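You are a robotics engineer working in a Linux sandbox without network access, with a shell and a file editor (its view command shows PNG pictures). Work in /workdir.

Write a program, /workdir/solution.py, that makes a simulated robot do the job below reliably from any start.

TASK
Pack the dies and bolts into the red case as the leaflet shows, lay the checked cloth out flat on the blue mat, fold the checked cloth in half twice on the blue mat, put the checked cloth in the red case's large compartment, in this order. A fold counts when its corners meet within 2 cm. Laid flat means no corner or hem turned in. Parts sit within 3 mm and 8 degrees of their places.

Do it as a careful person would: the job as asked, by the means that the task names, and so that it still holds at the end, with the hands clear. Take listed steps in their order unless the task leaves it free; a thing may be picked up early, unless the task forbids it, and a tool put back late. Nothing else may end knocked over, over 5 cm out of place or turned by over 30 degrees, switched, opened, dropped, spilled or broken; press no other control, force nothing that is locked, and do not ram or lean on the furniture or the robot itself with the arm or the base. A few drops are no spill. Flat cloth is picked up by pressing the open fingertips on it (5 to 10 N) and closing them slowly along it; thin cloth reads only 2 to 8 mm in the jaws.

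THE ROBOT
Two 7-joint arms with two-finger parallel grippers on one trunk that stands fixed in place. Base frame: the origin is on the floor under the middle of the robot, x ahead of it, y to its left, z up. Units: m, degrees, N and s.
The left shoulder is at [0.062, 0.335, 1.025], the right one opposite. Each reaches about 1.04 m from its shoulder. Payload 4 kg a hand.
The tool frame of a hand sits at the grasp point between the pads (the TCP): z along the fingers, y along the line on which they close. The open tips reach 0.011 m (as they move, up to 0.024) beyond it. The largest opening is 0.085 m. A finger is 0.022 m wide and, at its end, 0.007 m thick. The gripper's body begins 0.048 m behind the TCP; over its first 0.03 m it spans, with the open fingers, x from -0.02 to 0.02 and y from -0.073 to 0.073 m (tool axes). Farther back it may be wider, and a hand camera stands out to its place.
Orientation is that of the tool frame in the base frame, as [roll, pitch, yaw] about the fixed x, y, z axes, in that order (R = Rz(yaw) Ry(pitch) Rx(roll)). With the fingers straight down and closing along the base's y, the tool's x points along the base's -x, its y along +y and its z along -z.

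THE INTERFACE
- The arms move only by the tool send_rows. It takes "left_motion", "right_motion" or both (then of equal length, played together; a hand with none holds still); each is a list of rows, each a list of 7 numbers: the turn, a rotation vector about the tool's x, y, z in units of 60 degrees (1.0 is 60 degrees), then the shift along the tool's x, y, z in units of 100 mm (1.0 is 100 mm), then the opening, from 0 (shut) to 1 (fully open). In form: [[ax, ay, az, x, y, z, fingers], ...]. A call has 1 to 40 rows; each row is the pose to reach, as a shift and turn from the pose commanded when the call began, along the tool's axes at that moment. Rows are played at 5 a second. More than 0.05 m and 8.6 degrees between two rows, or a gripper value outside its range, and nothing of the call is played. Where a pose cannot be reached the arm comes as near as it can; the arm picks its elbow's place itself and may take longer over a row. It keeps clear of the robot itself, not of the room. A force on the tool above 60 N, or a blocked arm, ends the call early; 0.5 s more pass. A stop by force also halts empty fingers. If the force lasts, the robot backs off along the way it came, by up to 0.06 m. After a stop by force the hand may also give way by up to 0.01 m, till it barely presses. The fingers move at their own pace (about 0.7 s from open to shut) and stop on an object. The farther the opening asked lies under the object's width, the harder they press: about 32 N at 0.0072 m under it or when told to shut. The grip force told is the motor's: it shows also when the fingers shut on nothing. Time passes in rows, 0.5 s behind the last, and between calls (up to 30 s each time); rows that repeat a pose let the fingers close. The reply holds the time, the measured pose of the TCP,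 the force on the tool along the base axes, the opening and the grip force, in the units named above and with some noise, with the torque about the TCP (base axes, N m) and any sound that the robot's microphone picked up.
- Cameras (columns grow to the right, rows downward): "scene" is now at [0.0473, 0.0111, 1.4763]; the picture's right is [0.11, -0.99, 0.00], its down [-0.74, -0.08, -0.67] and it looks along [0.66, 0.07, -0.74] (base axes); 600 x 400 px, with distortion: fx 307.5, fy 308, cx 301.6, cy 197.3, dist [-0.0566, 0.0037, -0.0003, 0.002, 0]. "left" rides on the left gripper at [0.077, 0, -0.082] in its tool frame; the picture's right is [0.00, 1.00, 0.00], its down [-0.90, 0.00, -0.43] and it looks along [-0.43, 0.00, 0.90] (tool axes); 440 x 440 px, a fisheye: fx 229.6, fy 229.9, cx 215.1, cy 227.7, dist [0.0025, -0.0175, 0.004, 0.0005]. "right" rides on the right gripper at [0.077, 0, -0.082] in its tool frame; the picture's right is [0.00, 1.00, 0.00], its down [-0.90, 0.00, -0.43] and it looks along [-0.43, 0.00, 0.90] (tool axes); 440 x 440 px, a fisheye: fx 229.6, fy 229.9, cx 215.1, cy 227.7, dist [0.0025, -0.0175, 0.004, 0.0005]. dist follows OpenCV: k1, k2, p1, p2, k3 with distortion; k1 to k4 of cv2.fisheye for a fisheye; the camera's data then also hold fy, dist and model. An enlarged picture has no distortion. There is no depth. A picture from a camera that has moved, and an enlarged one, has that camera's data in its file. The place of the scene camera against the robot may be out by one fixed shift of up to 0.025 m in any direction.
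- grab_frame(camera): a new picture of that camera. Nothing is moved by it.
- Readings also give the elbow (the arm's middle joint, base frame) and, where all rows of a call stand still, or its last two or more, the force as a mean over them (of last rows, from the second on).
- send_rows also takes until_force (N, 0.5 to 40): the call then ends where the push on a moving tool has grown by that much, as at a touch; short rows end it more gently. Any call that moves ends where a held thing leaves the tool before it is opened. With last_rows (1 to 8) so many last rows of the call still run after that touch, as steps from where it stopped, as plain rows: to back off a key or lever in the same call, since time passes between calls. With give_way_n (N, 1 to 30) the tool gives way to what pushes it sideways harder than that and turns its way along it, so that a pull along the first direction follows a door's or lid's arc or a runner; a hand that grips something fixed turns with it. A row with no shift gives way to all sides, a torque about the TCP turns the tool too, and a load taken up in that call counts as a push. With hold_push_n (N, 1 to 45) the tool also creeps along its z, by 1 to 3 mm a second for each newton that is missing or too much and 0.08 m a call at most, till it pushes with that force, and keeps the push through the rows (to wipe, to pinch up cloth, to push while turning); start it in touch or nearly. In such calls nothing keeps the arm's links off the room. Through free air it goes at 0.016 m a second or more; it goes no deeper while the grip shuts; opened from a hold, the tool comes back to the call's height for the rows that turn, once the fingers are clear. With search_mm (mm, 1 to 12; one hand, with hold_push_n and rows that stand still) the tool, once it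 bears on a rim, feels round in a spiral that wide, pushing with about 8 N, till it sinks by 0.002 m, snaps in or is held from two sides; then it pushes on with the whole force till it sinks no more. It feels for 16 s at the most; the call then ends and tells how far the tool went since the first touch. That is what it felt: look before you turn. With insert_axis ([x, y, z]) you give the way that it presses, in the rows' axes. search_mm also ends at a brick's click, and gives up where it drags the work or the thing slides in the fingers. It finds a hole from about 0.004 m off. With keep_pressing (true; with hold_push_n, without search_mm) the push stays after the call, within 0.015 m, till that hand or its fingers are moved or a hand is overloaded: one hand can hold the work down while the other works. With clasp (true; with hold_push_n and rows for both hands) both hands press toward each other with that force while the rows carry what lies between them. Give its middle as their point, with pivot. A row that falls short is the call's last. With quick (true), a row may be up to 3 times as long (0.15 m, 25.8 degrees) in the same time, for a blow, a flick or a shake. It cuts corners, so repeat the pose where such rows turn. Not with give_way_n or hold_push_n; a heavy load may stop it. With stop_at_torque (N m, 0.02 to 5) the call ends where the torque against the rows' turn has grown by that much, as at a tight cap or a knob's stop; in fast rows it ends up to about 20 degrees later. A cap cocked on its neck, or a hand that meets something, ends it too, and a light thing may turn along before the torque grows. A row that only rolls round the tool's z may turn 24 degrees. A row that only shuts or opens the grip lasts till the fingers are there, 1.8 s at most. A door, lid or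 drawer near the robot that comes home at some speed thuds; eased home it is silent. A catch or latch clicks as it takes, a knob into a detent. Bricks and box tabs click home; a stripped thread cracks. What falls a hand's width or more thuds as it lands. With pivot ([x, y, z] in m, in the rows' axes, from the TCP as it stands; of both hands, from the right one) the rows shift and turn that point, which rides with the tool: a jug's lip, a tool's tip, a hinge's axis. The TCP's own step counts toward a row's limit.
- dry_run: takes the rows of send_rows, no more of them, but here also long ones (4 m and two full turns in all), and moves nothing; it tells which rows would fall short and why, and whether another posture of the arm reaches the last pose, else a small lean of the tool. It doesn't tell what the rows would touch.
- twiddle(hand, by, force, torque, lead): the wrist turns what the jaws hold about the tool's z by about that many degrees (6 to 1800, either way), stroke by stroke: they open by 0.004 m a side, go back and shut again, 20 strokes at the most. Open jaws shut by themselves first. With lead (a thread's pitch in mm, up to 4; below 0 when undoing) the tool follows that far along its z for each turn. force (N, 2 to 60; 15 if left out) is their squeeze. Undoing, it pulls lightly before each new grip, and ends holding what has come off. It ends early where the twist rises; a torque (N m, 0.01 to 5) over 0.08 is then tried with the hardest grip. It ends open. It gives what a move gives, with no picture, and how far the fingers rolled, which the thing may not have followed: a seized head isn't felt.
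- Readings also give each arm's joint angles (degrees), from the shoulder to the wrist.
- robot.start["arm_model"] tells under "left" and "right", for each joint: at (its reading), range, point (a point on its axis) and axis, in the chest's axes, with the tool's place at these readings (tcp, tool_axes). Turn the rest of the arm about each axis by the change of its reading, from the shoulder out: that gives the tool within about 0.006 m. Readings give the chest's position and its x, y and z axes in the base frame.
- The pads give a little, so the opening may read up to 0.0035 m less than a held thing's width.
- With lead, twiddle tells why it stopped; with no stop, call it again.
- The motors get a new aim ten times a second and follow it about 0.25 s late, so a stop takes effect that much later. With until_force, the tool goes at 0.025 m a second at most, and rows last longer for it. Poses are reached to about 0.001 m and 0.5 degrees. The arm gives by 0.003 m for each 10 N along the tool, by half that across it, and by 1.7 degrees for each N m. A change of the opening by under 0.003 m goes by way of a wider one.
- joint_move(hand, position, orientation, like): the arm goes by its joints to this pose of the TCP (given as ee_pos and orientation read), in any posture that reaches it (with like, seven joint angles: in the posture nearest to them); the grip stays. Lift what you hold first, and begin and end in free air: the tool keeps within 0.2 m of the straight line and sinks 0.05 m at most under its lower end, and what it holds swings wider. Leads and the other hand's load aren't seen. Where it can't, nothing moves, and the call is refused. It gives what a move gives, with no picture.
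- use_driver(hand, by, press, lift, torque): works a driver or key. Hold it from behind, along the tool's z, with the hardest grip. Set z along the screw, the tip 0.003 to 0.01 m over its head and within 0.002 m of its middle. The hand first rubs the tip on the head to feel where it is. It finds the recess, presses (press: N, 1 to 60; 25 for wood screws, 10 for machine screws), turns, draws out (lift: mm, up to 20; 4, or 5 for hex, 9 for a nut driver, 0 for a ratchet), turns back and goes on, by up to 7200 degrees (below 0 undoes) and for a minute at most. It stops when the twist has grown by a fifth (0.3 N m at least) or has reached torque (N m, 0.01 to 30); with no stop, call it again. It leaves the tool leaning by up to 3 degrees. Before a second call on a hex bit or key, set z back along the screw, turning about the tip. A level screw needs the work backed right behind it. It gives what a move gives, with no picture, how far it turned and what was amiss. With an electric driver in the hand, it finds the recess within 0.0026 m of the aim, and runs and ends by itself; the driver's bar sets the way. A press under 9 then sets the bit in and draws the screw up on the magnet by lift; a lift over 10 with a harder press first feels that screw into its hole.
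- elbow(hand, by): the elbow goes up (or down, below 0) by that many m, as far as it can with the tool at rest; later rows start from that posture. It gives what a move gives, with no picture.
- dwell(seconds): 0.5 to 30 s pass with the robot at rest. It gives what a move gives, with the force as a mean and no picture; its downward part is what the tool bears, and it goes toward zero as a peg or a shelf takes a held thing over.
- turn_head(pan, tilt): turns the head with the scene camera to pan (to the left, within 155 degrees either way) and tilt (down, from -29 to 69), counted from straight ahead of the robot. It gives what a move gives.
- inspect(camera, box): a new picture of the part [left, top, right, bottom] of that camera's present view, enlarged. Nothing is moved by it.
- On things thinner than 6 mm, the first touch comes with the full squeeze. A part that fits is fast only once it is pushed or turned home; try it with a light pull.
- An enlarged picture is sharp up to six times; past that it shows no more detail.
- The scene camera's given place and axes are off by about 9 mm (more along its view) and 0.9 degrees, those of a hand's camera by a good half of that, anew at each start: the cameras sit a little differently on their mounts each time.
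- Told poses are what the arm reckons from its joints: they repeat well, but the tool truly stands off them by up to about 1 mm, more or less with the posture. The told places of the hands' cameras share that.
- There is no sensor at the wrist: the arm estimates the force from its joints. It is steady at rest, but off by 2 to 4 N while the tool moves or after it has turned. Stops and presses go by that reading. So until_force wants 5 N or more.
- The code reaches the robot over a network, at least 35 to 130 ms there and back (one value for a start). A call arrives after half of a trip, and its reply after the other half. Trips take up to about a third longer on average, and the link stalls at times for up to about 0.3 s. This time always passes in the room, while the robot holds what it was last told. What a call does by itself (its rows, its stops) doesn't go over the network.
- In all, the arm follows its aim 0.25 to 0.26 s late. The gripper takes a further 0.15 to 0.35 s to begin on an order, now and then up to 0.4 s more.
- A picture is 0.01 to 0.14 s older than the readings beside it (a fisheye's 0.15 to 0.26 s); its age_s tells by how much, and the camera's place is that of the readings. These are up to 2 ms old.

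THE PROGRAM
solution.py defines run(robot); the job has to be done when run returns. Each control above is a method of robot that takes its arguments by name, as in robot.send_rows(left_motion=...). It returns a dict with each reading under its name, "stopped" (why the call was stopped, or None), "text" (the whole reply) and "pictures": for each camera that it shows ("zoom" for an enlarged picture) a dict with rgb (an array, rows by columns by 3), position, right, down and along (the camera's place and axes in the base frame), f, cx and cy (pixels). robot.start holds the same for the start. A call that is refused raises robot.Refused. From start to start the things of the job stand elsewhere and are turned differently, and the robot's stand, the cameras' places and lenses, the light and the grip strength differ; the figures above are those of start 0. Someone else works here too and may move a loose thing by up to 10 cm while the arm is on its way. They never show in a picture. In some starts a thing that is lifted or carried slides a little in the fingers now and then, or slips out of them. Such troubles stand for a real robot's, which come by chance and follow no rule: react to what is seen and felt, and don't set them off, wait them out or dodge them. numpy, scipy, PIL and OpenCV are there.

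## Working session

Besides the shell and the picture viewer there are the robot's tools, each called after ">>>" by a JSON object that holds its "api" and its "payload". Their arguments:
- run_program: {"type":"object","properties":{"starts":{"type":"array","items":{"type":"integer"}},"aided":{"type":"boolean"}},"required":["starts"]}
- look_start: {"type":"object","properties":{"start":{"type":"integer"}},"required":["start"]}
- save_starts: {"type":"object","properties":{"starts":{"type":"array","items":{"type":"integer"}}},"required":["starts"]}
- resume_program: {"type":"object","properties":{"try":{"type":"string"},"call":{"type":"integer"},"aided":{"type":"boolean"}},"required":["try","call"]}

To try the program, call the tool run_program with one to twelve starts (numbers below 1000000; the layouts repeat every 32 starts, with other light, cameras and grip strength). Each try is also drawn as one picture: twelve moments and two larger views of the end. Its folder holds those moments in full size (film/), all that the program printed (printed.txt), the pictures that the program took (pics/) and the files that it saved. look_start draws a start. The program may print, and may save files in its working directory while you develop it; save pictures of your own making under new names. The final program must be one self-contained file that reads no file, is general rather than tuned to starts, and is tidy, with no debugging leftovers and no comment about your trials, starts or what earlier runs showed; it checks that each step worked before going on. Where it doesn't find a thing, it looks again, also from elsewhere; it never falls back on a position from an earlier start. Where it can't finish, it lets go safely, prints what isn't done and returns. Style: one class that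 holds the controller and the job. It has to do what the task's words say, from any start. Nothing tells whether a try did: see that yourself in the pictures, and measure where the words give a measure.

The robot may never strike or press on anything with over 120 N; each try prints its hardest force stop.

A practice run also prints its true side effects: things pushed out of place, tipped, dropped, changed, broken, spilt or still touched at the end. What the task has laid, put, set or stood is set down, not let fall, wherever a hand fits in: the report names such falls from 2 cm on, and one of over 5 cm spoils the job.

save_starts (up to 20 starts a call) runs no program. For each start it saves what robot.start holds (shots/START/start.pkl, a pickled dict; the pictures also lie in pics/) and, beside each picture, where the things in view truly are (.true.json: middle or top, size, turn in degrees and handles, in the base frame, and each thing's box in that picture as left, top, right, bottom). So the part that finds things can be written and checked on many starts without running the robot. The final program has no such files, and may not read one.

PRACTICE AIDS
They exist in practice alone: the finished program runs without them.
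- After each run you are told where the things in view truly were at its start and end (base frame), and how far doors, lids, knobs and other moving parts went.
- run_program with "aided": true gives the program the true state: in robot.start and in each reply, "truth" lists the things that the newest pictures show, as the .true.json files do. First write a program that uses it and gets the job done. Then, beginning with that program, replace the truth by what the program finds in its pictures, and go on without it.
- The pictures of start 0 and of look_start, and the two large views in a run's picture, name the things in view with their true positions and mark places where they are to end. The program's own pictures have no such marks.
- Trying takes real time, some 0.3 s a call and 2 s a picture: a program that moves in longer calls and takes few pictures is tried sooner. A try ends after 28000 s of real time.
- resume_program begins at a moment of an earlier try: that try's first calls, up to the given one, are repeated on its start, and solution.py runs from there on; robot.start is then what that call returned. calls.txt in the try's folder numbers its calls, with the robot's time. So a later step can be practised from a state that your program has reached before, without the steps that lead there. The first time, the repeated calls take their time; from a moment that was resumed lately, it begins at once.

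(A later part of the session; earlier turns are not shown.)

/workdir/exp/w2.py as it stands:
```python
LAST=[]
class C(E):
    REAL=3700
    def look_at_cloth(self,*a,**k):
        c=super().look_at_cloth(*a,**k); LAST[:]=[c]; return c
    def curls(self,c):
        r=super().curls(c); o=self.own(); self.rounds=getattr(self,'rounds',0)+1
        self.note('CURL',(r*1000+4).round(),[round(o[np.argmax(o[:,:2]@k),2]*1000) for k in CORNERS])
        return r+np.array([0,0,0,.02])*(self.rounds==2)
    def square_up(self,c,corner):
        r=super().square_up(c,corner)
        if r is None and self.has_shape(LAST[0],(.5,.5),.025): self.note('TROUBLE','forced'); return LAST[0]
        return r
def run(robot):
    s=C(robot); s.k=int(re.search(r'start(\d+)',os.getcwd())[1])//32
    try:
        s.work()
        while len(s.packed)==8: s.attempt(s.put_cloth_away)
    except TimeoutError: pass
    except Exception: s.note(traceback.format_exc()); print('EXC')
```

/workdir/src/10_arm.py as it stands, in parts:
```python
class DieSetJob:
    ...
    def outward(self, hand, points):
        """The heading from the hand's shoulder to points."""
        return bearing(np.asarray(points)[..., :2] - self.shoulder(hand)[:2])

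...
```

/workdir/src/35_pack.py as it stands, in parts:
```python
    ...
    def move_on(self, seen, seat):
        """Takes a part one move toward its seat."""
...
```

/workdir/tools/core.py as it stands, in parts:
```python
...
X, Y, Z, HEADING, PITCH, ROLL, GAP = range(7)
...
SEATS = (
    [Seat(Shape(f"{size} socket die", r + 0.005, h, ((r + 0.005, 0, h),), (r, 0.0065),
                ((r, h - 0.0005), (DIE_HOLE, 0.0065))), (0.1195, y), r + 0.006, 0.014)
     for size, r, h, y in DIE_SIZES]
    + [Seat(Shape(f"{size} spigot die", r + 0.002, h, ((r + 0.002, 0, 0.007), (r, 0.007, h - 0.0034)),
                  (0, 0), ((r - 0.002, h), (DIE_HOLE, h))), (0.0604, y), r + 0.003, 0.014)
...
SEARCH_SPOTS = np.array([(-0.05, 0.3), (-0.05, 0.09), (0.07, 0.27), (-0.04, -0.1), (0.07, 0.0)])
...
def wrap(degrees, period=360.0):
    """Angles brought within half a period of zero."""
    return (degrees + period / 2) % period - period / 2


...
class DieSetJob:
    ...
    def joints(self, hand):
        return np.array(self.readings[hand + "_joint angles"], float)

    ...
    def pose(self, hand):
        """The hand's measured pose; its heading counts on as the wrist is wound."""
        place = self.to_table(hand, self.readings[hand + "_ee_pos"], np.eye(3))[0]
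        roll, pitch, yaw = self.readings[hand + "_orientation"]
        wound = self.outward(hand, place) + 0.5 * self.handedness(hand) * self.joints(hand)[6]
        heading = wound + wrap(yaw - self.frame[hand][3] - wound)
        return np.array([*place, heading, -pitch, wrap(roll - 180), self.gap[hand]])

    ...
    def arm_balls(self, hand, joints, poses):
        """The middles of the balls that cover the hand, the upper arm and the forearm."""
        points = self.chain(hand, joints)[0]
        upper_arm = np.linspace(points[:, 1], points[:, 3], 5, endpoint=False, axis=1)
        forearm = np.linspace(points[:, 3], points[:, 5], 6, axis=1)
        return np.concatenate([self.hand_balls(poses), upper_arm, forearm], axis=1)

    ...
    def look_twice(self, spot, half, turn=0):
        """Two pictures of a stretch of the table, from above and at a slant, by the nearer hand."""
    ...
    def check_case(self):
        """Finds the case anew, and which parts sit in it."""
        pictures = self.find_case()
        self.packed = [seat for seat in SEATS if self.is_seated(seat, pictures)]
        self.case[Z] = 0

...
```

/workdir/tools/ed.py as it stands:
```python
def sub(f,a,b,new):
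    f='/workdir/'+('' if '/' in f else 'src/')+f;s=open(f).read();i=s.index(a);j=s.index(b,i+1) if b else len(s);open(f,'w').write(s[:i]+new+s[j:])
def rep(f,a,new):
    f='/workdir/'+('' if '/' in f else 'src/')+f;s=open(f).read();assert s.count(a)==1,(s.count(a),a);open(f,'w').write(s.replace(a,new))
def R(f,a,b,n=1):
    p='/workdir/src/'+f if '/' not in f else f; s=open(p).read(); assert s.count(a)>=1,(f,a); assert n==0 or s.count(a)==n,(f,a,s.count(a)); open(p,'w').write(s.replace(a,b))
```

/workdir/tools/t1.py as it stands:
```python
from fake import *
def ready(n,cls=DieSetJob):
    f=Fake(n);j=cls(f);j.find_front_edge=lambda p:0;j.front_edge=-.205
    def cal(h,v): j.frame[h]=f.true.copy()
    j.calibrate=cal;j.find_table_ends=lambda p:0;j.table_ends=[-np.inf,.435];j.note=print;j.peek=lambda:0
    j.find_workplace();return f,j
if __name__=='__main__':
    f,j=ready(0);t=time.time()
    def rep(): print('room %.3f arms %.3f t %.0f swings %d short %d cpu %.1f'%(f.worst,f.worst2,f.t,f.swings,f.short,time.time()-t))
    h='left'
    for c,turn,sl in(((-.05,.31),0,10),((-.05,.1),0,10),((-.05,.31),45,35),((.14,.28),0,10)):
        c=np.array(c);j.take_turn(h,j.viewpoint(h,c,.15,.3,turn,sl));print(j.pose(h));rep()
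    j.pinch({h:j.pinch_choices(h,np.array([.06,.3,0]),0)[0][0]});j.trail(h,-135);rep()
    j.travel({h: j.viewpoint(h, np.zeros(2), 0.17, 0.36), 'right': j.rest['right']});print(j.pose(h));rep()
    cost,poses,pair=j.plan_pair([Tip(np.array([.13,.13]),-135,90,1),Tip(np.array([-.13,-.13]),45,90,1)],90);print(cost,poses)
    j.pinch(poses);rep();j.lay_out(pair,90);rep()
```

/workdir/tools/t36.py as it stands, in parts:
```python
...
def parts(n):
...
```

```bash
cd /workdir; cat src/35_pack.py; cd tools; cat > t60.py <<'EOF'
from t36 import *
import traceback
for n in map(int,sys.argv[1:]):
    f,j,notes=parts(n); k=0
    sq=f.setq; st=[0]
    def setq(h,q,gap=None):
        sq(h,q,gap); fl=min(q[1],q[5])<0
        if fl and not st[0]: print(n,h,q.round(),j.pose(h).round(2),[x.name for x in traceback.extract_stack()[1:-1]])
        st[0]=fl
    f.setq=setq
    j.check_case(); [j.look_twice(s,.15) for s in SEARCH_SPOTS[:3]]
    for seat in SEATS:
        while seat not in j.packed and (c:=[s for s in j.loose if s.shape==seat.shape]) and k<16: j.move_on(c[0],seat); k+=1; j.setbacks+=1
    print(notes)
EOF
timeout 550 python3 t60.py 16 31 2>&1 | cut -c1-250 | head -12
```

```text
    # ------------------------------------------------------------------ packing the parts

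    def obstacles(self):
        """What stands on the table, as rows (x, y, radius, height) of upright cylinders."""
        rows = [(*point[:2], shape.radius, point[Z] + shape.radius * length(axis[:2]))
                for shape, base, axis, _ in self.loose + self.packed_parts()
                for point in np.linspace(base, base + axis * shape.height, 3)]
        rows += [(*point[:2], 0.002, point[Z]) for point in self.case_walls()[0][::3]]
        rows += [(*self.in_case(seat.place)[:2], BUSH_RADIUS, self.case[Z] + seat.height)
                 for seat in self.waiting_seats(BOLT)]
        rows += [(*point, 0.002, 0.025) for point in self.fixtures]
        rows += [(*point, 0.012, 0.02) for point in self.heap]
        return np.array(rows)

    def clearance(self, balls, radii):
        """The room that each of some sets of balls leaves to the things on the table, up to 5 cm."""
        things, level = self.obstacles(), balls[..., :2].reshape(-1, 2)
        things = things[length(things[:, :2] - things[:, :2].clip(level.min(0), level.max(0))) < 0.07]
        aside = np.maximum(length(balls[..., None, :2] - things[:, :2]) - things[:, 2], 0)
        above = np.maximum(balls[..., None, Z] - things[:, 3], 0)
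        return (np.hypot(aside, above) - np.asarray(radii)[:, None]).min((-1, -2), initial=0.05)

    def gripping(self, seen, headings, pitches):
        """Rows of poses with the open fingers round a part, clear of the end that goes into the case."""
        shape, base, axis, _ = seen
        ahead = direction(headings) * 0.0075 * np.clip(np.divide(pitches, 20), -1, 1)[..., None]
        ahead = ahead * np.cos(np.radians(pitches))[..., None]
        if axis[Z] > 0.7:
            point = base + axis * (0.031 if shape == BOLT else 0.010)
        else:
            point = base + axis * (0.039 if shape == BOLT else shape.height * 0.6)
            point[Z] = max(point[Z] - 0.009, self.floor_at(point[:2]) + 0.001)
        return touching(point + at_height(ahead, 0), headings, pitches, 0, 2 * shape.radius + 0.016)

    def placing(self, hold, points, headings, pitches, gap=0.0):
        """Rows of poses that bring a held part's lower end to points."""
        poses = np.column_stack(np.broadcast_arrays(0, 0, 0, headings, pitches, 0, gap)).astype(float)
        poses[:, :3] = points - (tool_axes(poses) @ hold[..., None])[..., 0]
        return poses

    def awkwardness(self, hand, poses, room, steepest):
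        """A cost for rows of poses at a part; infinite where the arm cannot take them.

        After setbacks chance has a say, so that the same try is not made over and over."""
        cramped = np.maximum(1 - self.clearance(self.hand_balls(poses), HAND_BALLS[:, -1]) / room, 0)
        wound = np.abs(wrap(poses[:, HEADING] - self.outward(hand, poses)))
        costs = 0.5 * np.abs(poses[:, PITCH] - 24) + 0.1 * wound + 80 * cramped ** 2
        costs += self.chance.uniform(0, min(10 * self.setbacks, 40), len(poses))
        usable = self.usable(hand, poses, 0.008) & self.usable(hand, changed(poses, UP * 0.06), 0.008)
        return np.where(usable & (poses[:, PITCH] > -43) & (poses[:, PITCH] < steepest), costs, np.inf)

    def plan_move(self, hand, seen, base, axis, steepest):
        """The cost of taking a part to a place, the grip for it, and the hand's heading and pitch there.

        A part is stood up or laid down by changing the hand's pitch on the way."""
        options = [(np.inf, None, None)]
        pitches, around = np.arange(-42, 66, 6.0), np.arange(-150, 151, 15.0)
        for first, last in itertools.product(*({1, -1} if abs(a[Z]) < 0.95 else {0} for a in (seen.axis, axis))):
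            tables, tilts = [], []
            for side, (point, along) in zip((first, last), (seen[1:3], (base, axis))):
                headings = [bearing(side * along)] if side else self.outward(hand, point) + around
                tables.append(combinations(headings, pitches).T)
                tilts.append(side * np.degrees(np.arccos(along[Z])) if side else 180 * (along[Z] < 0))
            tilting = wrap(tilts[0] - tilts[1])
            if abs(tilting) > 110:
                continue
            grips = self.gripping(seen, *tables[0])
            holds = ((seen.base - grips[:, :3])[:, None] @ tool_axes(grips))[:len(pitches), 0]
            holds = np.tile(holds, (tables[1].shape[1] // len(pitches), 1))
            ends = self.placing(holds, base, tables[1][0], tables[1][1] + tilting, 2 * seen.shape.radius + 0.005)
            costs = [self.awkwardness(hand, *wishes).reshape(-1, len(pitches))
                     for wishes in ((grips, 0.012, 67), (ends, 0.005, steepest))]
            pitch = np.argmin(costs[0].min(0) + costs[1].min(0))
            grip, end = (cost[:, pitch].argmin() * len(pitches) + pitch for cost in costs)
            options.append((costs[0].flat[grip] + costs[1].flat[end], grips[grip], ends[end]))
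        return min(options, key=lambda option: option[0])

    def free_spot(self):
        """A clear spot on the mat, near the robot, where a part can change hands."""
        wished = 0.09 * unit(sum(self.shoulder(hand)[:2] * length(self.shoulder(hand)) ** 4 for hand in HANDS))
        spots = at_height(level_grid((0, 0), MAT_HALF - 0.05, 0.01).reshape(-1, 2), 0)
        room = self.clearance(spots[:, None], [0.015])
        return spots[np.argmax(room - 0.1 * length(spots[:, :2] - wished + (0, 0.03)))] + UP * MAT_TOP

    def choose_move(self, seen, seat):
        """The hand, its grip, its last pose and the place for a part's next move toward its seat.

        Where the packing hand cannot take it straight there, it is first stood or laid on the mat.
        The answer is empty where no hand gets at the part."""
        spot = self.free_spot()
        hands = sorted(HANDS, key=lambda hand: hand != self.nearest_hand(seen.base))
        options = [(0, self.packer, self.in_case(seat.place, CASE_FLOOR), UP)] if seen.axis[Z] > 0.7 else []
        options += [(50, hand, spot, UP) for hand in hands]
        if seen.axis[Z] < 0.7:
            lying = unit(at_height(direction([150, 210, 90, 270, 30, 330]), self.resting_axes(seen.shape)[1][Z]))
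            options += [(250 + 60 * axis[X], hand, spot + UP * seen.shape.drums[0][0], axis)
                        for axis in lying for hand in hands]
        best = (np.inf,)
        for extra, hand, base, axis in options:
            if extra < best[0]:
                cost, grip, end = self.plan_move(hand, seen, base, axis, 67 if extra else 31)
                best = min(best, (cost + extra, hand, grip, end, base, extra == 0), key=lambda plan: plan[0])
        self.note("MOVE" if best[1:] else "TROUBLE no plan", seen.shape.name, np.round(best[0]), *best[1:])
        return best[1:]

    def close_up(self, hand, *points):
        return self.enlarge(hand, np.array(points)[:, None] + 0.035 * combinations((-1, 1), (-1, 1), (0, 1)))

    def holds(self, hand, shape):
        return any(abs(self.width(hand) - 2 * radius + 0.0007) < 0.0022 for radius, _, _ in shape.drums)

    def identify(self, picture, seen):
        """What a close picture shows near an earlier sighting: that part, another one, or None."""
        def refined(guess):
            turns = [UP * 15] if abs(guess.axis[Z]) < 0.95 else []
            guess = self.refine([picture], guess, twists(np.eye(3)[:2] * 0.012, turns), 3)
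            return self.refine([picture], guess, twists(np.eye(3)[:2] * 0.003, turns))

        found = [refined(seen)]
        if found[0].support < 0.46 or seen.axis[Z] < 0.7:
            kinds = [(shape, UP) for shape in SHAPES if self.waiting_seats(shape)]
            kinds += [(seen.shape, axis) for axis in self.resting_axes(seen.shape)]
            found += [refined(Sighting(shape, self.resting_bases(shape, axis, spot_of(seen)), axis, 0))
                      for shape, axis in kinds]
        best = max(found, key=lambda guess: guess.support + 0.015 * (guess.axis @ seen.axis > 0.93))
        self.note("CLOSE", best.shape.name, best.base, best.axis, [round(float(f.support), 2) for f in (found[0], best)])
        return best if best.support > 0.38 else None

    def pick_up(self, hand, seen, grip):
        """Looks closely at a part and takes it; returns it as held (in the tool frame), or None."""
        over = changed(grip, UP * (0.03 if seen.shape == BOLT else 0.05), gap=0.06)
        grazing = grip[PITCH] < -10
        self.take_turn(hand, self.viewpoint(hand, spot_of(seen), 0.13, 0.24, 0, 10) if grazing else over, 0.1)
        found = self.identify(self.close_up(hand, at_height(spot_of(seen), seen.base[Z])), seen)
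        if found is None or found.shape != seen.shape or found.axis @ seen.axis < 0.93:
            self.mirages.append(seen)
            self.correct(seen, found)
            return None
        if grazing:
            self.take_turn(hand, over, 0.1)
        grip = self.gripping(found, *grip[HEADING:ROLL, None])[0]
        self.move({hand: [changed(grip, z=self.pose(hand)[Z])] * 2 + [changed(grip, UP * 0.022)]}, 0.02)
        if not self.move({hand: [grip]}, 0.005, until_force=12):
            self.move({hand: [changed(grip, gap=gap) for gap in (2 * found.shape.radius, 0)]})
            if self.holds(hand, found.shape):
                pose = self.pose(hand)
                return found._replace(base=(found.base - pose[:3]) @ tool_axes(pose) * (1, 0, 1),
                                      axis=unit(found.axis @ tool_axes(pose) * (1, 0, 1)))
        self.release(hand)
        return None

    def correct(self, seen, found):
        """Notes what was found in a sighting's stead; two like parts will have been mixed up."""
        if found is not None:
            twins = [index for index, other in enumerate(self.loose) if other.shape == found.shape]
            if len(twins) >= len(self.waiting_seats(found.shape)):
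                index = min(twins, key=lambda index: self.loose[index].support)
                self.loose[index] = self.loose[index]._replace(shape=seen.shape)
            self.loose.append(found._replace(support=1))

    def release(self, hand):
        """Opens the fingers a little and draws them straight up."""
        pose = changed(self.pose(hand), gap=min(self.width(hand) + 0.006, OPEN))
        self.move({hand: [pose] * 3 + [changed(pose, UP * 0.045)]}, 0.015)

    def skimming(self, held, way):
        """A way for a held part, lifted only just over whatever lies beneath."""
        ends = way[:, None, :3] + (tool_axes(way) @ np.transpose([held.base, held.base + held.axis * 0.02])).mT
        rim = ends[:, :1] + at_height(direction(np.arange(0, 360, 30)) * (held.shape.radius + 0.012), 0)
        lifts = (np.arange(0.034, 0.075, 0.004)[:, None] - ends[:, :, Z].min(1))[..., None] * UP
        room = np.minimum(self.clearance(self.hand_balls(way) + lifts[:, :, None], HAND_BALLS[:, -1]) - 0.004,
                          self.clearance(np.concatenate([rim, ends], 1) + lifts[:, :, None], [0]))
        clear = np.vstack([room[:-1] > 0.004, np.ones(len(way), bool)])
        return changed(way, lifts[ndimage.maximum_filter1d(clear.argmax(0), 3), np.arange(len(way))])

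    def bring(self, hand, held, goal):
        """Carries a part to above a pose.  The hand turns and leans early or late, as suits the wrist."""
        now = self.pose(hand)
        change = self.unwound(hand, goal, now) - now
        shares = np.linspace(0, 1, int(length(change[:2]) / 0.03 + abs(change[HEADING]) / 30) + 3)[:, None]
        ways = [self.skimming(held, now + change * shares ** (going, going, 1, turning, leaning, 1, 1))
                for going, turning, leaning in ((1, 1, 1), (1, 4, 1), (4, 1, 4), (1, 1, 4))]
        self.move({hand: [ways[0][0]]}, 0.015)
        self.go(*({hand: [*way[1:], way[-1]]} for way in ways), step=0.035)

    def lower(self, hand, held, base, end, depth):
        """Lowers a held part the last bit to a place; returns the height at which the hand should end."""
        over, down = (self.placing(held.base, base + UP * z, *end[HEADING:ROLL])[0] for z in (depth, -0.007))
        self.move({hand: [changed(over, z=max(over[Z], self.pose(hand)[Z])), over]}, 0.015)
        self.move({hand: [over, over, down]}, 0.0016, until_force=6)
        self.note("LOWER", (self.pose(hand) - changed(down, UP * 0.007))[:3].round(4))
        return down[Z] + 0.007

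    def feel_in(self, hand):
        """Lets a part that bears on a hole's rim feel its way in."""
        pose = self.pose(hand)
        self.move({hand: [pose] * 2}, hold_push_n=6, search_mm=3, insert_axis=(-UP @ tool_axes(pose)).tolist())
        self.note("FELT", (self.pose(hand) - pose)[:3].round(4))

    def check_hold(self, hand, held):
        """How a part sits in the fingers by now."""
        pose = self.pose(hand)
        axes = tool_axes(pose)
        seen = held._replace(base=pose[:3] + axes @ held.base, axis=axes @ held.axis)
        picture = self.close_up(hand, seen.base - UP * 0.005, seen.base + UP * 0.01)
        for reach, turn, blur in ((0.008, 20, 3), (0.002, 5, 1.2)):
            freedoms = twists(axes.T * [[reach], [0.001], [reach]], [axes[:, 1] * turn])
            seen = self.refine([picture], seen, freedoms, blur, 0.04)
        now = seen._replace(base=(seen.base - pose[:3]) @ axes, axis=seen.axis @ axes)
        self.note("HOLD", (now.base - held.base).round(4), np.degrees(np.cross(held.axis, now.axis)).round(1), round(now.support, 2))
        return now

    def insert(self, hand, held, seat, end):
        """Puts the held part into its seat, aiming by pictures of both; True once it is down.

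        The part is looked at over the plain compartment, and the seat from close behind it."""
        depth = seat.height - CASE_FLOOR
        back = at_height(direction(end[HEADING]) * -(held.shape.radius + seat.radius + 0.016), 0)
        for _ in range(3):
            plain = self.in_case((DIVIDER - 0.03, seat.place[Y] / 2), 0.03)
            self.bring(hand, held, self.placing(held.base, plain, *end[HEADING:ROLL])[0])
            if not self.holds(hand, held.shape):
                break
            held = self.check_hold(hand, held)
            if held.support < 0.22:
                break
            end[PITCH] = np.degrees(np.arctan2(held.axis[X], -held.axis[Z]))
            self.bring(hand, held, self.placing(held.base, self.in_case(seat.place, 0.03) + back, *end[HEADING:ROLL])[0])
            picture = self.close_up(hand, self.in_case(seat.place, 0.01))
            for reach, blur in ((0.006, 2.5), (0.001, 1.2)):
                support = self.fit_case([picture], [seat], twists(np.eye(3)[:2] * reach), blur)
            self.note("SEAT", self.case, round(support, 2))
            if support < 0.3 or not self.holds(hand, held.shape):
                break
            home = self.lower(hand, held, self.in_case(seat.place, CASE_FLOOR), end, depth + 0.004)
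            if 0.005 < self.pose(hand)[Z] - home < depth + 0.004:
                self.feel_in(hand)
            if self.pose(hand)[Z] - home < 0.005:
                if self.is_seated(seat, [self.close_up(hand, self.in_case(seat.place))]):
                    return True
        return False

    def set_down(self, hand, held, base, end):
        """Sets a held part down on the mat."""
        if self.holds(hand, held.shape):
            self.bring(hand, held, self.placing(held.base, base, *end[HEADING:ROLL])[0])
        if self.holds(hand, held.shape):
            self.lower(hand, held, base, end, 0.012)
            self.loose.append(held._replace(base=base, axis=tool_axes(end) @ held.axis))
        self.release(hand)

    def move_on(self, seen, seat):
        """Takes a part one move toward its seat."""
        self.loose = [other for other in self.loose if other is not seen]
        if seen.axis[Z] > 0.7 and seen.base[Z] < self.floor_at(seen.base[:2]) + 0.003:
            seen = seen._replace(base=at_height(seen.base, self.floor_at(seen.base[:2])))
        self.lost_at = seen.base[:2]
        if not (plan := self.choose_move(seen, seat)):
            self.mirages.append(seen)
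            return
        hand, grip, end, base, final = plan
        held = self.pick_up(hand, seen, grip)
        if held is None:
            return
        self.lost_at = base[:2]
        if not final:
            self.set_down(hand, held, base, end)
            return
        if self.insert(hand, held, seat, end):
            self.release(hand)
            self.packed.append(seat)
            self.setbacks = -1
        else:
            spot = self.free_spot()
            end[HEADING] = self.outward(hand, spot)
            self.set_down(hand, held, spot, end)
        if seat not in self.packed or not self.waiting_seats():
            self.check_case()

    def uncover(self):
        """Where the cloth hides or crowds a die, or half covers a bolt, it is drawn aside along
        the mat's far edge."""
        def crowded(seen, room):
            return (length(self.heap - seen.base[:2]) < seen.shape.radius + room).any()

        dies = [seen for seen in self.loose if seen.shape != BOLT and not crowded(seen, 0.008)]
        bolts = [seen for seen in self.loose if seen.shape == BOLT]
        missing = len(self.waiting_seats(BOLT)) - len(bolts)
        covered = any((seen.support < 0.45 or self.setbacks > 0) and crowded(seen, 0.025) for seen in bolts)
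        if covered or len(dies) + len(bolts) + missing * (self.setbacks < 1) < len(self.waiting_seats()):
            spot = self.find_heap()
            if spot[Y] > MAT_HALF[Y] / 2:
                self.trail_out(spot, np.array([0.11, -0.1]), -90)
            self.map_table()

    def pack_parts(self):
        """Packs the parts in the leaflet's order."""
        self.setbacks, self.mirages = min(self.setbacks, 1), []
        self.check_case()
        self.map_table()
        self.uncover()
        while self.waiting_seats():
            seat = self.waiting_seats()[0]
            self.move_on(self.find_part(seat.shape), seat)
            self.setbacks += 1
            if self.setbacks > 10:
                raise RuntimeError(f"the {seat.shape.name} does not go into its place")
['TIGHT[0.003, 1.0]']
31 left [ 37.  39.  38. 128.  35.  -1. -85.] [-0.2   0.38  0.07 58.39 30.   -0.    0.  ] ['move_on', 'set_down', 'bring', 'go', 'move', 'call', 'send_rows']
31 left [ 26.  41.  38. 120.  20.  -3. -62.] [-0.12  0.39  0.09 45.89 36.   -0.    0.  ] ['move_on', 'set_down', 'bring', 'go', 'go', 'move', 'call', 'send_rows']
['TIGHT[0.001, 1.0]', 'TIGHT[0.0, 1.0]', 'TIGHT[0.0, 1.0]', 'TIGHT[0.0, 1.0]', 'TIGHT[0.0, 1.0]', 'TIGHT[0.0, 1.0]', 'unflip', 'TIGHT[0.003, 1.0]', 'TIGHT[-0.002, 1.0]', 'TIGHT[0.0, 1.0]', 'TIGHT[0.0, 1.0]', 'TIGHT[0.0, 1.0]', 'TIGHT[0.0, 1.0]', 'TIG
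```

```bash
cd /workdir/tools; cat core.py | head -20; sed -i 's/    print(notes)/    j.retreat()/' t60.py; sed -i "s/    f.setq=setq/    f.setq=setq; j.note=lambda *a:print(*[x.round(2) if hasattr(x,'round') else x for x in a[:7]]) if a[0]=='MOVE' and a[3]=='left' else 0/" t60.py; timeout 550 python3 t60.py 16 31 2>&1 | cut -c1-200 | head -24
```

```text
"""Packs the die set into the red case, then spreads, folds and stows the checked cloth.

Places are given in the table frame: its origin lies on the table top under the middle of
the blue mat, x points away from the robot, y to the left and z up.  A hand's pose is the
vector (x, y, z, heading, pitch, roll, gap): the camera's side of the hand faces the
heading, the fingers lean toward it by the pitch, and the gap is the opening asked for.
"""

import contextlib
import itertools
import re
from collections import namedtuple

import cv2
import numpy as np
from scipy import ndimage
from scipy.optimize import least_squares
from scipy.spatial.transform import Rotation

HANDS = ("left", "right")
MOVE medium socket die 62.0 left [ 0.02  0.38  0.03 39.54 30.    0.    0.05] [ -0.09  -0.04   0.03 -59.94  30.     0.     0.04] [-0.09 -0.05  0.  ]
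MOVE large spigot die 56.0 left [-0.07  0.37  0.03 40.14 24.    0.    0.05] [ -0.09  -0.05   0.03 -59.94  24.     0.     0.04] [-0.09 -0.05  0.  ]
MOVE bolt 369.0 left [   0.06    0.22    0.02 -120.      0.      0.      0.03] [ -0.13  -0.03   0.03 -30.     0.03   0.     0.02] [-0.09 -0.05  0.01]
MOVE small socket die 58.0 left [-0.11  0.35  0.03 52.74 24.    0.    0.05] [ -0.09  -0.05   0.04 -60.8   24.     0.     0.03] [-0.09 -0.05  0.  ]
MOVE medium socket die 58.0 left [-0.12  0.29  0.03 47.21 24.    0.    0.05] [ -0.09  -0.05   0.03 -60.8   24.     0.     0.04] [-0.09 -0.05  0.  ]
MOVE large socket die 64.0 left [-0.2   0.38  0.03 58.39 30.    0.    0.06] [ -0.09  -0.05   0.03 -60.8   30.     0.     0.05] [-0.09 -0.05  0.  ]
31 left [ 37.  39.  38. 128.  35.  -1. -85.] [-0.2   0.38  0.07 58.39 30.   -0.    0.  ] ['move_on', 'set_down', 'bring', 'go', 'move', 'call', 'send_rows']
MOVE bolt 52.0 left [ 0.05  0.21  0.06 -5.08 24.    0.    0.03] [ -0.09  -0.05   0.06 -45.8   24.     0.     0.02] [-0.09 -0.05  0.  ]
MOVE bolt 81.0 left [-0.12  0.39  0.06 72.85 36.    0.    0.03] [ -0.04  -0.     0.06 -55.19  36.     0.     0.02] [-0.03 -0.01  0.  ]
31 left [ 26.  41.  38. 120.  20.  -3. -62.] [-0.12  0.39  0.09 45.89 36.   -0.    0.  ] ['move_on', 'set_down', 'bring', 'go', 'go', 'move', 'call', 'send_rows']
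```

```bash
cd /workdir/tools; cat > t61.py <<'EOF'
from t36 import *
f,j,notes=parts(31); k=0; on=[0]
j.note=lambda *a:on.__setitem__(0,a[3]=='left' and a[4][1]>.37) if a[0]=='MOVE' else (on[0] and print('  ',*a))
c=j.call
def call(n,**kw):
    r=c(n,**kw)
    if on[0] and ('left_motion' in kw or kw.get('hand')=='left'): print(n[:5],len(kw.get('left_motion',[])),j.pose('left').round(2)[:5],j.joints('left').round(),j.arm_balls('left',j.joints('left')[None],j.pose('left')[None])[0,-6,1].round(2))
    return r
j.call=call
j.check_case(); [j.look_twice(s,.15) for s in SEARCH_SPOTS[:3]]
for seat in SEATS[:3]:
    while seat not in j.packed and (cc:=[s for s in j.loose if s.shape==seat.shape]) and k<16: j.move_on(cc[0],seat); k+=1; j.setbacks+=1
EOF
timeout 550 python3 t61.py 2>&1 | cut -c1-150 | head -30; grep -n "MOVE large socket" ../runs/064_start479/log.txt | cut -c1-160
```

```text
send_ 24 [-0.2   0.38  0.08 58.39 30.  ] [ 30.  37.  36. 124.  29.  11. -89.] 0.15
send_ 4 [-0.2   0.38  0.05 58.39 30.  ] [ 30.  42.  37. 125.  29.   6. -91.] 0.13
send_ 5 [-0.2   0.38  0.03 58.39 30.  ] [ 30.  46.  37. 125.  28.   2. -92.] 0.12
send_ 2 [-0.2   0.38  0.03 58.39 30.  ] [ 30.  46.  37. 125.  28.   2. -92.] 0.12
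send_ 3 [-0.2   0.38  0.07 58.39 30.  ] [ 30.  40.  37. 124.  29.   8. -90.] 0.14
   TIGHT 0.0 1
send_ 4 [-0.18  0.29  0.07 34.55 30.  ] [ 39.  39.  38. 128.  37.  -3. -83.] 0.11
   TIGHT 0.0 1
send_ 4 [-0.16  0.21  0.07 10.71 30.  ] [ 42.  39.  36. 128.  46. -12. -75.] 0.1
   TIGHT 0.0 1
send_ 4 [ -0.14   0.12   0.07 -13.12  30.  ] [ 37.  38.  28. 122.  59. -16. -68.] 0.12
   TIGHT 0.0 1
send_ 4 [ -0.12   0.04   0.07 -36.96  30.  ] [ 28.  40.  13. 112.  89. -17. -76.] 0.15
   TIGHT 0.0 1
send_ 5 [ -0.09  -0.05   0.07 -60.8   30.  ] [ 30.  46.  15.  95. 113. -32. -85.] 0.12
send_ 3 [ -0.09  -0.05   0.05 -60.8   30.  ] [ 29.  48.  13.  96. 110. -30. -81.] 0.12
send_ 14 [ -0.09  -0.05   0.03 -60.8   30.  ] [ 28.  50.  11.  96. 108. -28. -78.] 0.12
   LOWER [ 0.    -0.    -0.007]
send_ 6 [ -0.09  -0.05   0.07 -60.8   30.  ] [ 31.  46.  16.  95. 114. -32. -86.] 0.12
120:[93 193s 384r] MOVE large socket die 71.0 left [-0.1998  0.3754  0.0314 73.5525 36.      0.      0.058 ] [ -0.0955  -0.0435   0.0334 -60.8225  36.       0. 
144:[108 226s 441r] MOVE large socket die 6.0 right [-0.0932 -0.049   0.0336 77.6332 24.      0.      0.058 ] [ 0.1144 -0.3577  0.0356 17.8669 24.      0.      
```

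```bash
cd /workdir/tools; python3 - <<'EOF'
from ed import *
R('10_arm.py','''            ease = np.min([joints[:, 1] - 4, joints[:, 5] - 16, 55 - np.abs(joints[:, 2]),
                           35 - np.abs(joints - first)[:, 2]], axis=0)
            forfeits.append(0.05 * ~reached - 4e-4 * ease.clip(-30, 0))
''','''            straight = np.maximum(4 - joints[:, 1], 16 - joints[:, 5])
            drift = np.maximum(np.abs(joints[:, 2]) - 55, np.abs(joints - first)[:, 2] - 35)
            forfeits.append(0.05 * ~reached + 0.006 * (straight > 12)
                            + 4e-4 * np.maximum(straight, drift).clip(0, 30))
''')
EOF
cd ..; python3 tools/build.py exp/dev.py exp/w1.py exp/w2.py; cd tools; timeout 550 python3 t61.py 2>&1 | cut -c1-150 | head -20; sed -n 121,143p ../runs/064_start479/log.txt | grep -o "\(send_rows\|joint_move\|TIGHT\).*" | sed 's/F\[.*e\[/e[/' | cut -c1-150
```

```text
send_ 24 [-0.2   0.38  0.08 58.39 30.  ] [ 30.  37.  36. 124.  29.  11. -89.] 0.15
send_ 4 [-0.2   0.38  0.05 58.39 30.  ] [ 30.  42.  37. 125.  29.   6. -91.] 0.13
send_ 5 [-0.2   0.38  0.03 58.39 30.  ] [ 30.  46.  37. 125.  28.   2. -92.] 0.12
send_ 2 [-0.2   0.38  0.03 58.39 30.  ] [ 30.  46.  37. 125.  28.   2. -92.] 0.12
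send_ 3 [-0.2   0.38  0.07 58.39 30.  ] [ 30.  40.  37. 124.  29.   8. -90.] 0.14
   TIGHT 0.0 1
send_ 4 [-0.18  0.29  0.07 58.2  30.  ] [ 39.  41.  33. 118.  24.  18. -95.] 0.1
   TIGHT 0.0 1
send_ 4 [-0.16  0.21  0.07 55.34 30.  ] [ 46.  43.  30. 109.  21.  27. -98.] 0.07
   TIGHT 0.001 1
joint 0 [-0.16  0.21  0.07 55.34 30.  ] [  36.   41.   15.  109.   40.   32. -115.] 0.11
joint 0 [-0.16  0.21  0.07 55.34 30.  ] [  26.   41.    0.  109.   53.   38. -125.] 0.16
joint 0 [-0.16  0.21  0.07 55.34 30.  ] [  16.   42.  -15.  108.   62.   46. -133.] 0.2
send_ 4 [-0.14  0.12  0.07 42.94 30.  ] [  21.   45.  -18.  103.   64.   48. -127.] 0.17
send_ 4 [-0.12  0.06  0.07 20.68 30.  ] [  22.   45.  -21.  104.   74.   41. -117.] 0.17
send_ 4 [-0.11  0.02  0.07 -3.83 30.  ] [  18.   44.  -23.  106.   85.   29. -104.] 0.19
joint 0 [-0.11  0.02  0.07 -3.83 30.  ] [ 29.  42.  -6. 107.  76.  18. -99.] 0.14
joint 0 [-0.11  0.02  0.07 -3.83 30.  ] [ 40.  42.  11. 107.  52.   9. -80.] 0.09
joint 0 [-0.11  0.02  0.07 -3.83 30.  ] [ 52.  44.  28. 108. -35.   7.   3.] 0.04
joint 0 [-0.11  0.02  0.07 -3.83 30.  ] [ 62.  49.  45. 108. -74.  17.  36.] -0.01
joint_move {} l[-0.3152  0.2903  0.2005 -0.108  -0.      0.3     0.085 ] e[-0.57  0.27  0.7 ] j[9, 10, 14, 118, -2, 53, 7]  
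send_rows {'right_motion': 26, 'left_motion': 26} l[-0.1993  0.3749  0.0817 73.492  35.9     0.      0.06  ] e[-0.56 -0.46  0.69] j[-38, 14, -20, 113,
send_rows {'left_motion': 4} l[-0.1987  0.3747  0.0529 73.492  35.8     0.1     0.058 ] e[-0.39  0.05  0.54] j[43, 52, 50, 118, -4, 17, -78]  
send_rows {'left_motion': 5, 'until_force': 12} l[-0.1993  0.3743  0.0318 73.792  36.3    -0.1     0.058 ] e[-0.38  0.04  0.52] j[42, 55, 48, 119, -6,
send_rows {'left_motion': 2} l[-0.1991  0.3745  0.031  73.292  36.2    -0.1     0.    ] e[-0.38  0.04  0.52] j[42, 55, 48, 119, -6, 14, -79]  
send_rows {'left_motion': 3} l[-0.1989  0.3745  0.0652 73.292  36.2    -0.1     0.    ] e[-0.4   0.05  0.55] j[44, 51, 51, 119, -4, 18, -78]  
TIGHT 0.0 1
send_rows {'left_motion': 4} l[-0.1783  0.2909  0.0652 46.392  36.      0.3     0.    ] e[-0.44  0.03  0.57] j[51, 47, 48, 126, 3, 2, -69]  
TIGHT 0.0 1
send_rows {'left_motion': 4} l[-0.1576  0.2068  0.0654 20.092  36.2    -0.7     0.    ] e[-0.45  0.05  0.59] j[51, 43, 42, 130, 13, -14, -58]  
TIGHT 0.0 1
send_rows {'left_motion': 4} l[-0.1366  0.1239  0.0644 -7.408  36.      0.4     0.    ] e[-0.44  0.07  0.6 ] j[46, 42, 34, 127, 30, -22, -50]  
TIGHT 0.0 1
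send_rows {'left_motion': 4} l[ -0.1158   0.0412   0.0665 -33.908   36.1      0.1      0.    ] e[-0.4   0.12  0.6 ] j[34, 41, 21, 118, 56, -25, -48]  
TIGHT 0.0 1
send_rows {'left_motion': 5} l[ -0.0959  -0.0442   0.0642 -60.908   36.4     -0.2      0.    ] e[-0.36  0.14  0.57] j[26, 47, 12, 100, 95, -32, -64]  
send_rows {'left_motion': 3} l[ -0.0959  -0.0434   0.045  -60.608   35.8      0.       0.    ] e[-0.35  0.14  0.56] j[26, 49, 11, 100, 92, -30, -61]  
send_rows {'left_motion': 14, 'until_force': 6} l[ -0.0953  -0.0432   0.0325 -61.008   36.1     -0.1      0.    ] e[-0.34  0.14  0.55] j[25, 50, 10, 1
send_rows {'left_motion': 6} l[ -0.0954  -0.0435   0.0776 -61.008   36.1      0.       0.0471] e[-0.37  0.14  0.58] j[26, 45, 12, 100, 99, -32, -68]  
```

```bash
cd /workdir/tools; python3 - <<'EOF'
from ed import *
R('35_pack.py','''            grip, end = (cost[:, pitch].argmin() * len(pitches) + pitch for cost in costs)
''','''            grip = costs[0][:, pitch].argmin() * len(pitches) + pitch
            turning = np.abs(self.winding(hand, ends[pitch::len(pitches)]) - self.winding(hand, grips[grip]))
            end = np.argmin(costs[1][:, pitch] + 0.04 * turning) * len(pitches) + pitch
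''')
R('35_pack.py','''        wound = np.abs(wrap(poses[:, HEADING] - self.outward(hand, poses)))
        costs = 0.5 * np.abs(poses[:, PITCH] - 24) + 0.1 * wound + 80 * cramped ** 2
''','''        costs = 0.5 * np.abs(poses[:, PITCH] - 24) + 0.1 * np.abs(self.winding(hand, poses)) + 80 * cramped ** 2
''')
R('10_arm.py','''    def handedness(self, hand):''','''    def winding(self, hand, poses):
        """How far the hand is turned from facing outward, in a pose or rows of poses."""
        return wrap(poses[..., HEADING] - self.outward(hand, poses))

    def handedness(self, hand):''')
R('40_cloth.py','''                out = self.outward(hand, pose)
                heading = out + wrap(pose[HEADING] - out) + turn
''','''                heading = self.outward(hand, pose) + self.winding(hand, pose) + turn
''')
EOF
cd ..; python3 tools/build.py exp/dev.py exp/w1.py exp/w2.py; cd tools; (timeout 550 python3 t36.py 31 16 3 1 2>&1 | cut -c1-150) & (timeout 550 python3 t36.py 5 24 19 0 2>&1 | cut -c1-150); wait
```

```text
31 8 moves 13 packed 8 391s cpu19 room19 arms111 sw15 short0 flip0 TIGHT[0.001, 1.0] TIGHT[0.002, 1.0]
16 8 moves 12 packed 8 365s cpu18 room20 arms6 sw9 short0 flip15
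3 8 moves 8 packed 8 340s cpu17 room11 arms131 sw17 short0 flip0 TIGHT[0.001, 1.0] TIGHT[0.003, 1.0] TIGHT[-0.007, 1.0] TIGHT[-0.007, 1.0] TIGHT[-0.00
1 8 moves 8 packed 8 379s cpu18 room17 arms101 sw31 short7 flip0 TIGHT[0.001, 1.0]
5 8 moves 8 packed 8 323s cpu14 room41 arms115 sw16 short0 flip0 TIGHT[-0.002, 1.0] TIGHT[-0.002, 1.0] TIGHT[-0.002, 1.0] TIGHT[-0.002, 1.0] TIGHT[-0.
TIGHT 0.004 1
24 8 moves 15 packed 8 416s cpu21 room18 arms208 sw9 short0 flip0
19 8 moves 14 packed 8 380s cpu18 room14 arms45 sw5 short0 flip0
0 8 moves 13 packed 8 352s cpu18 room11 arms51 sw3 short0 flip0
```

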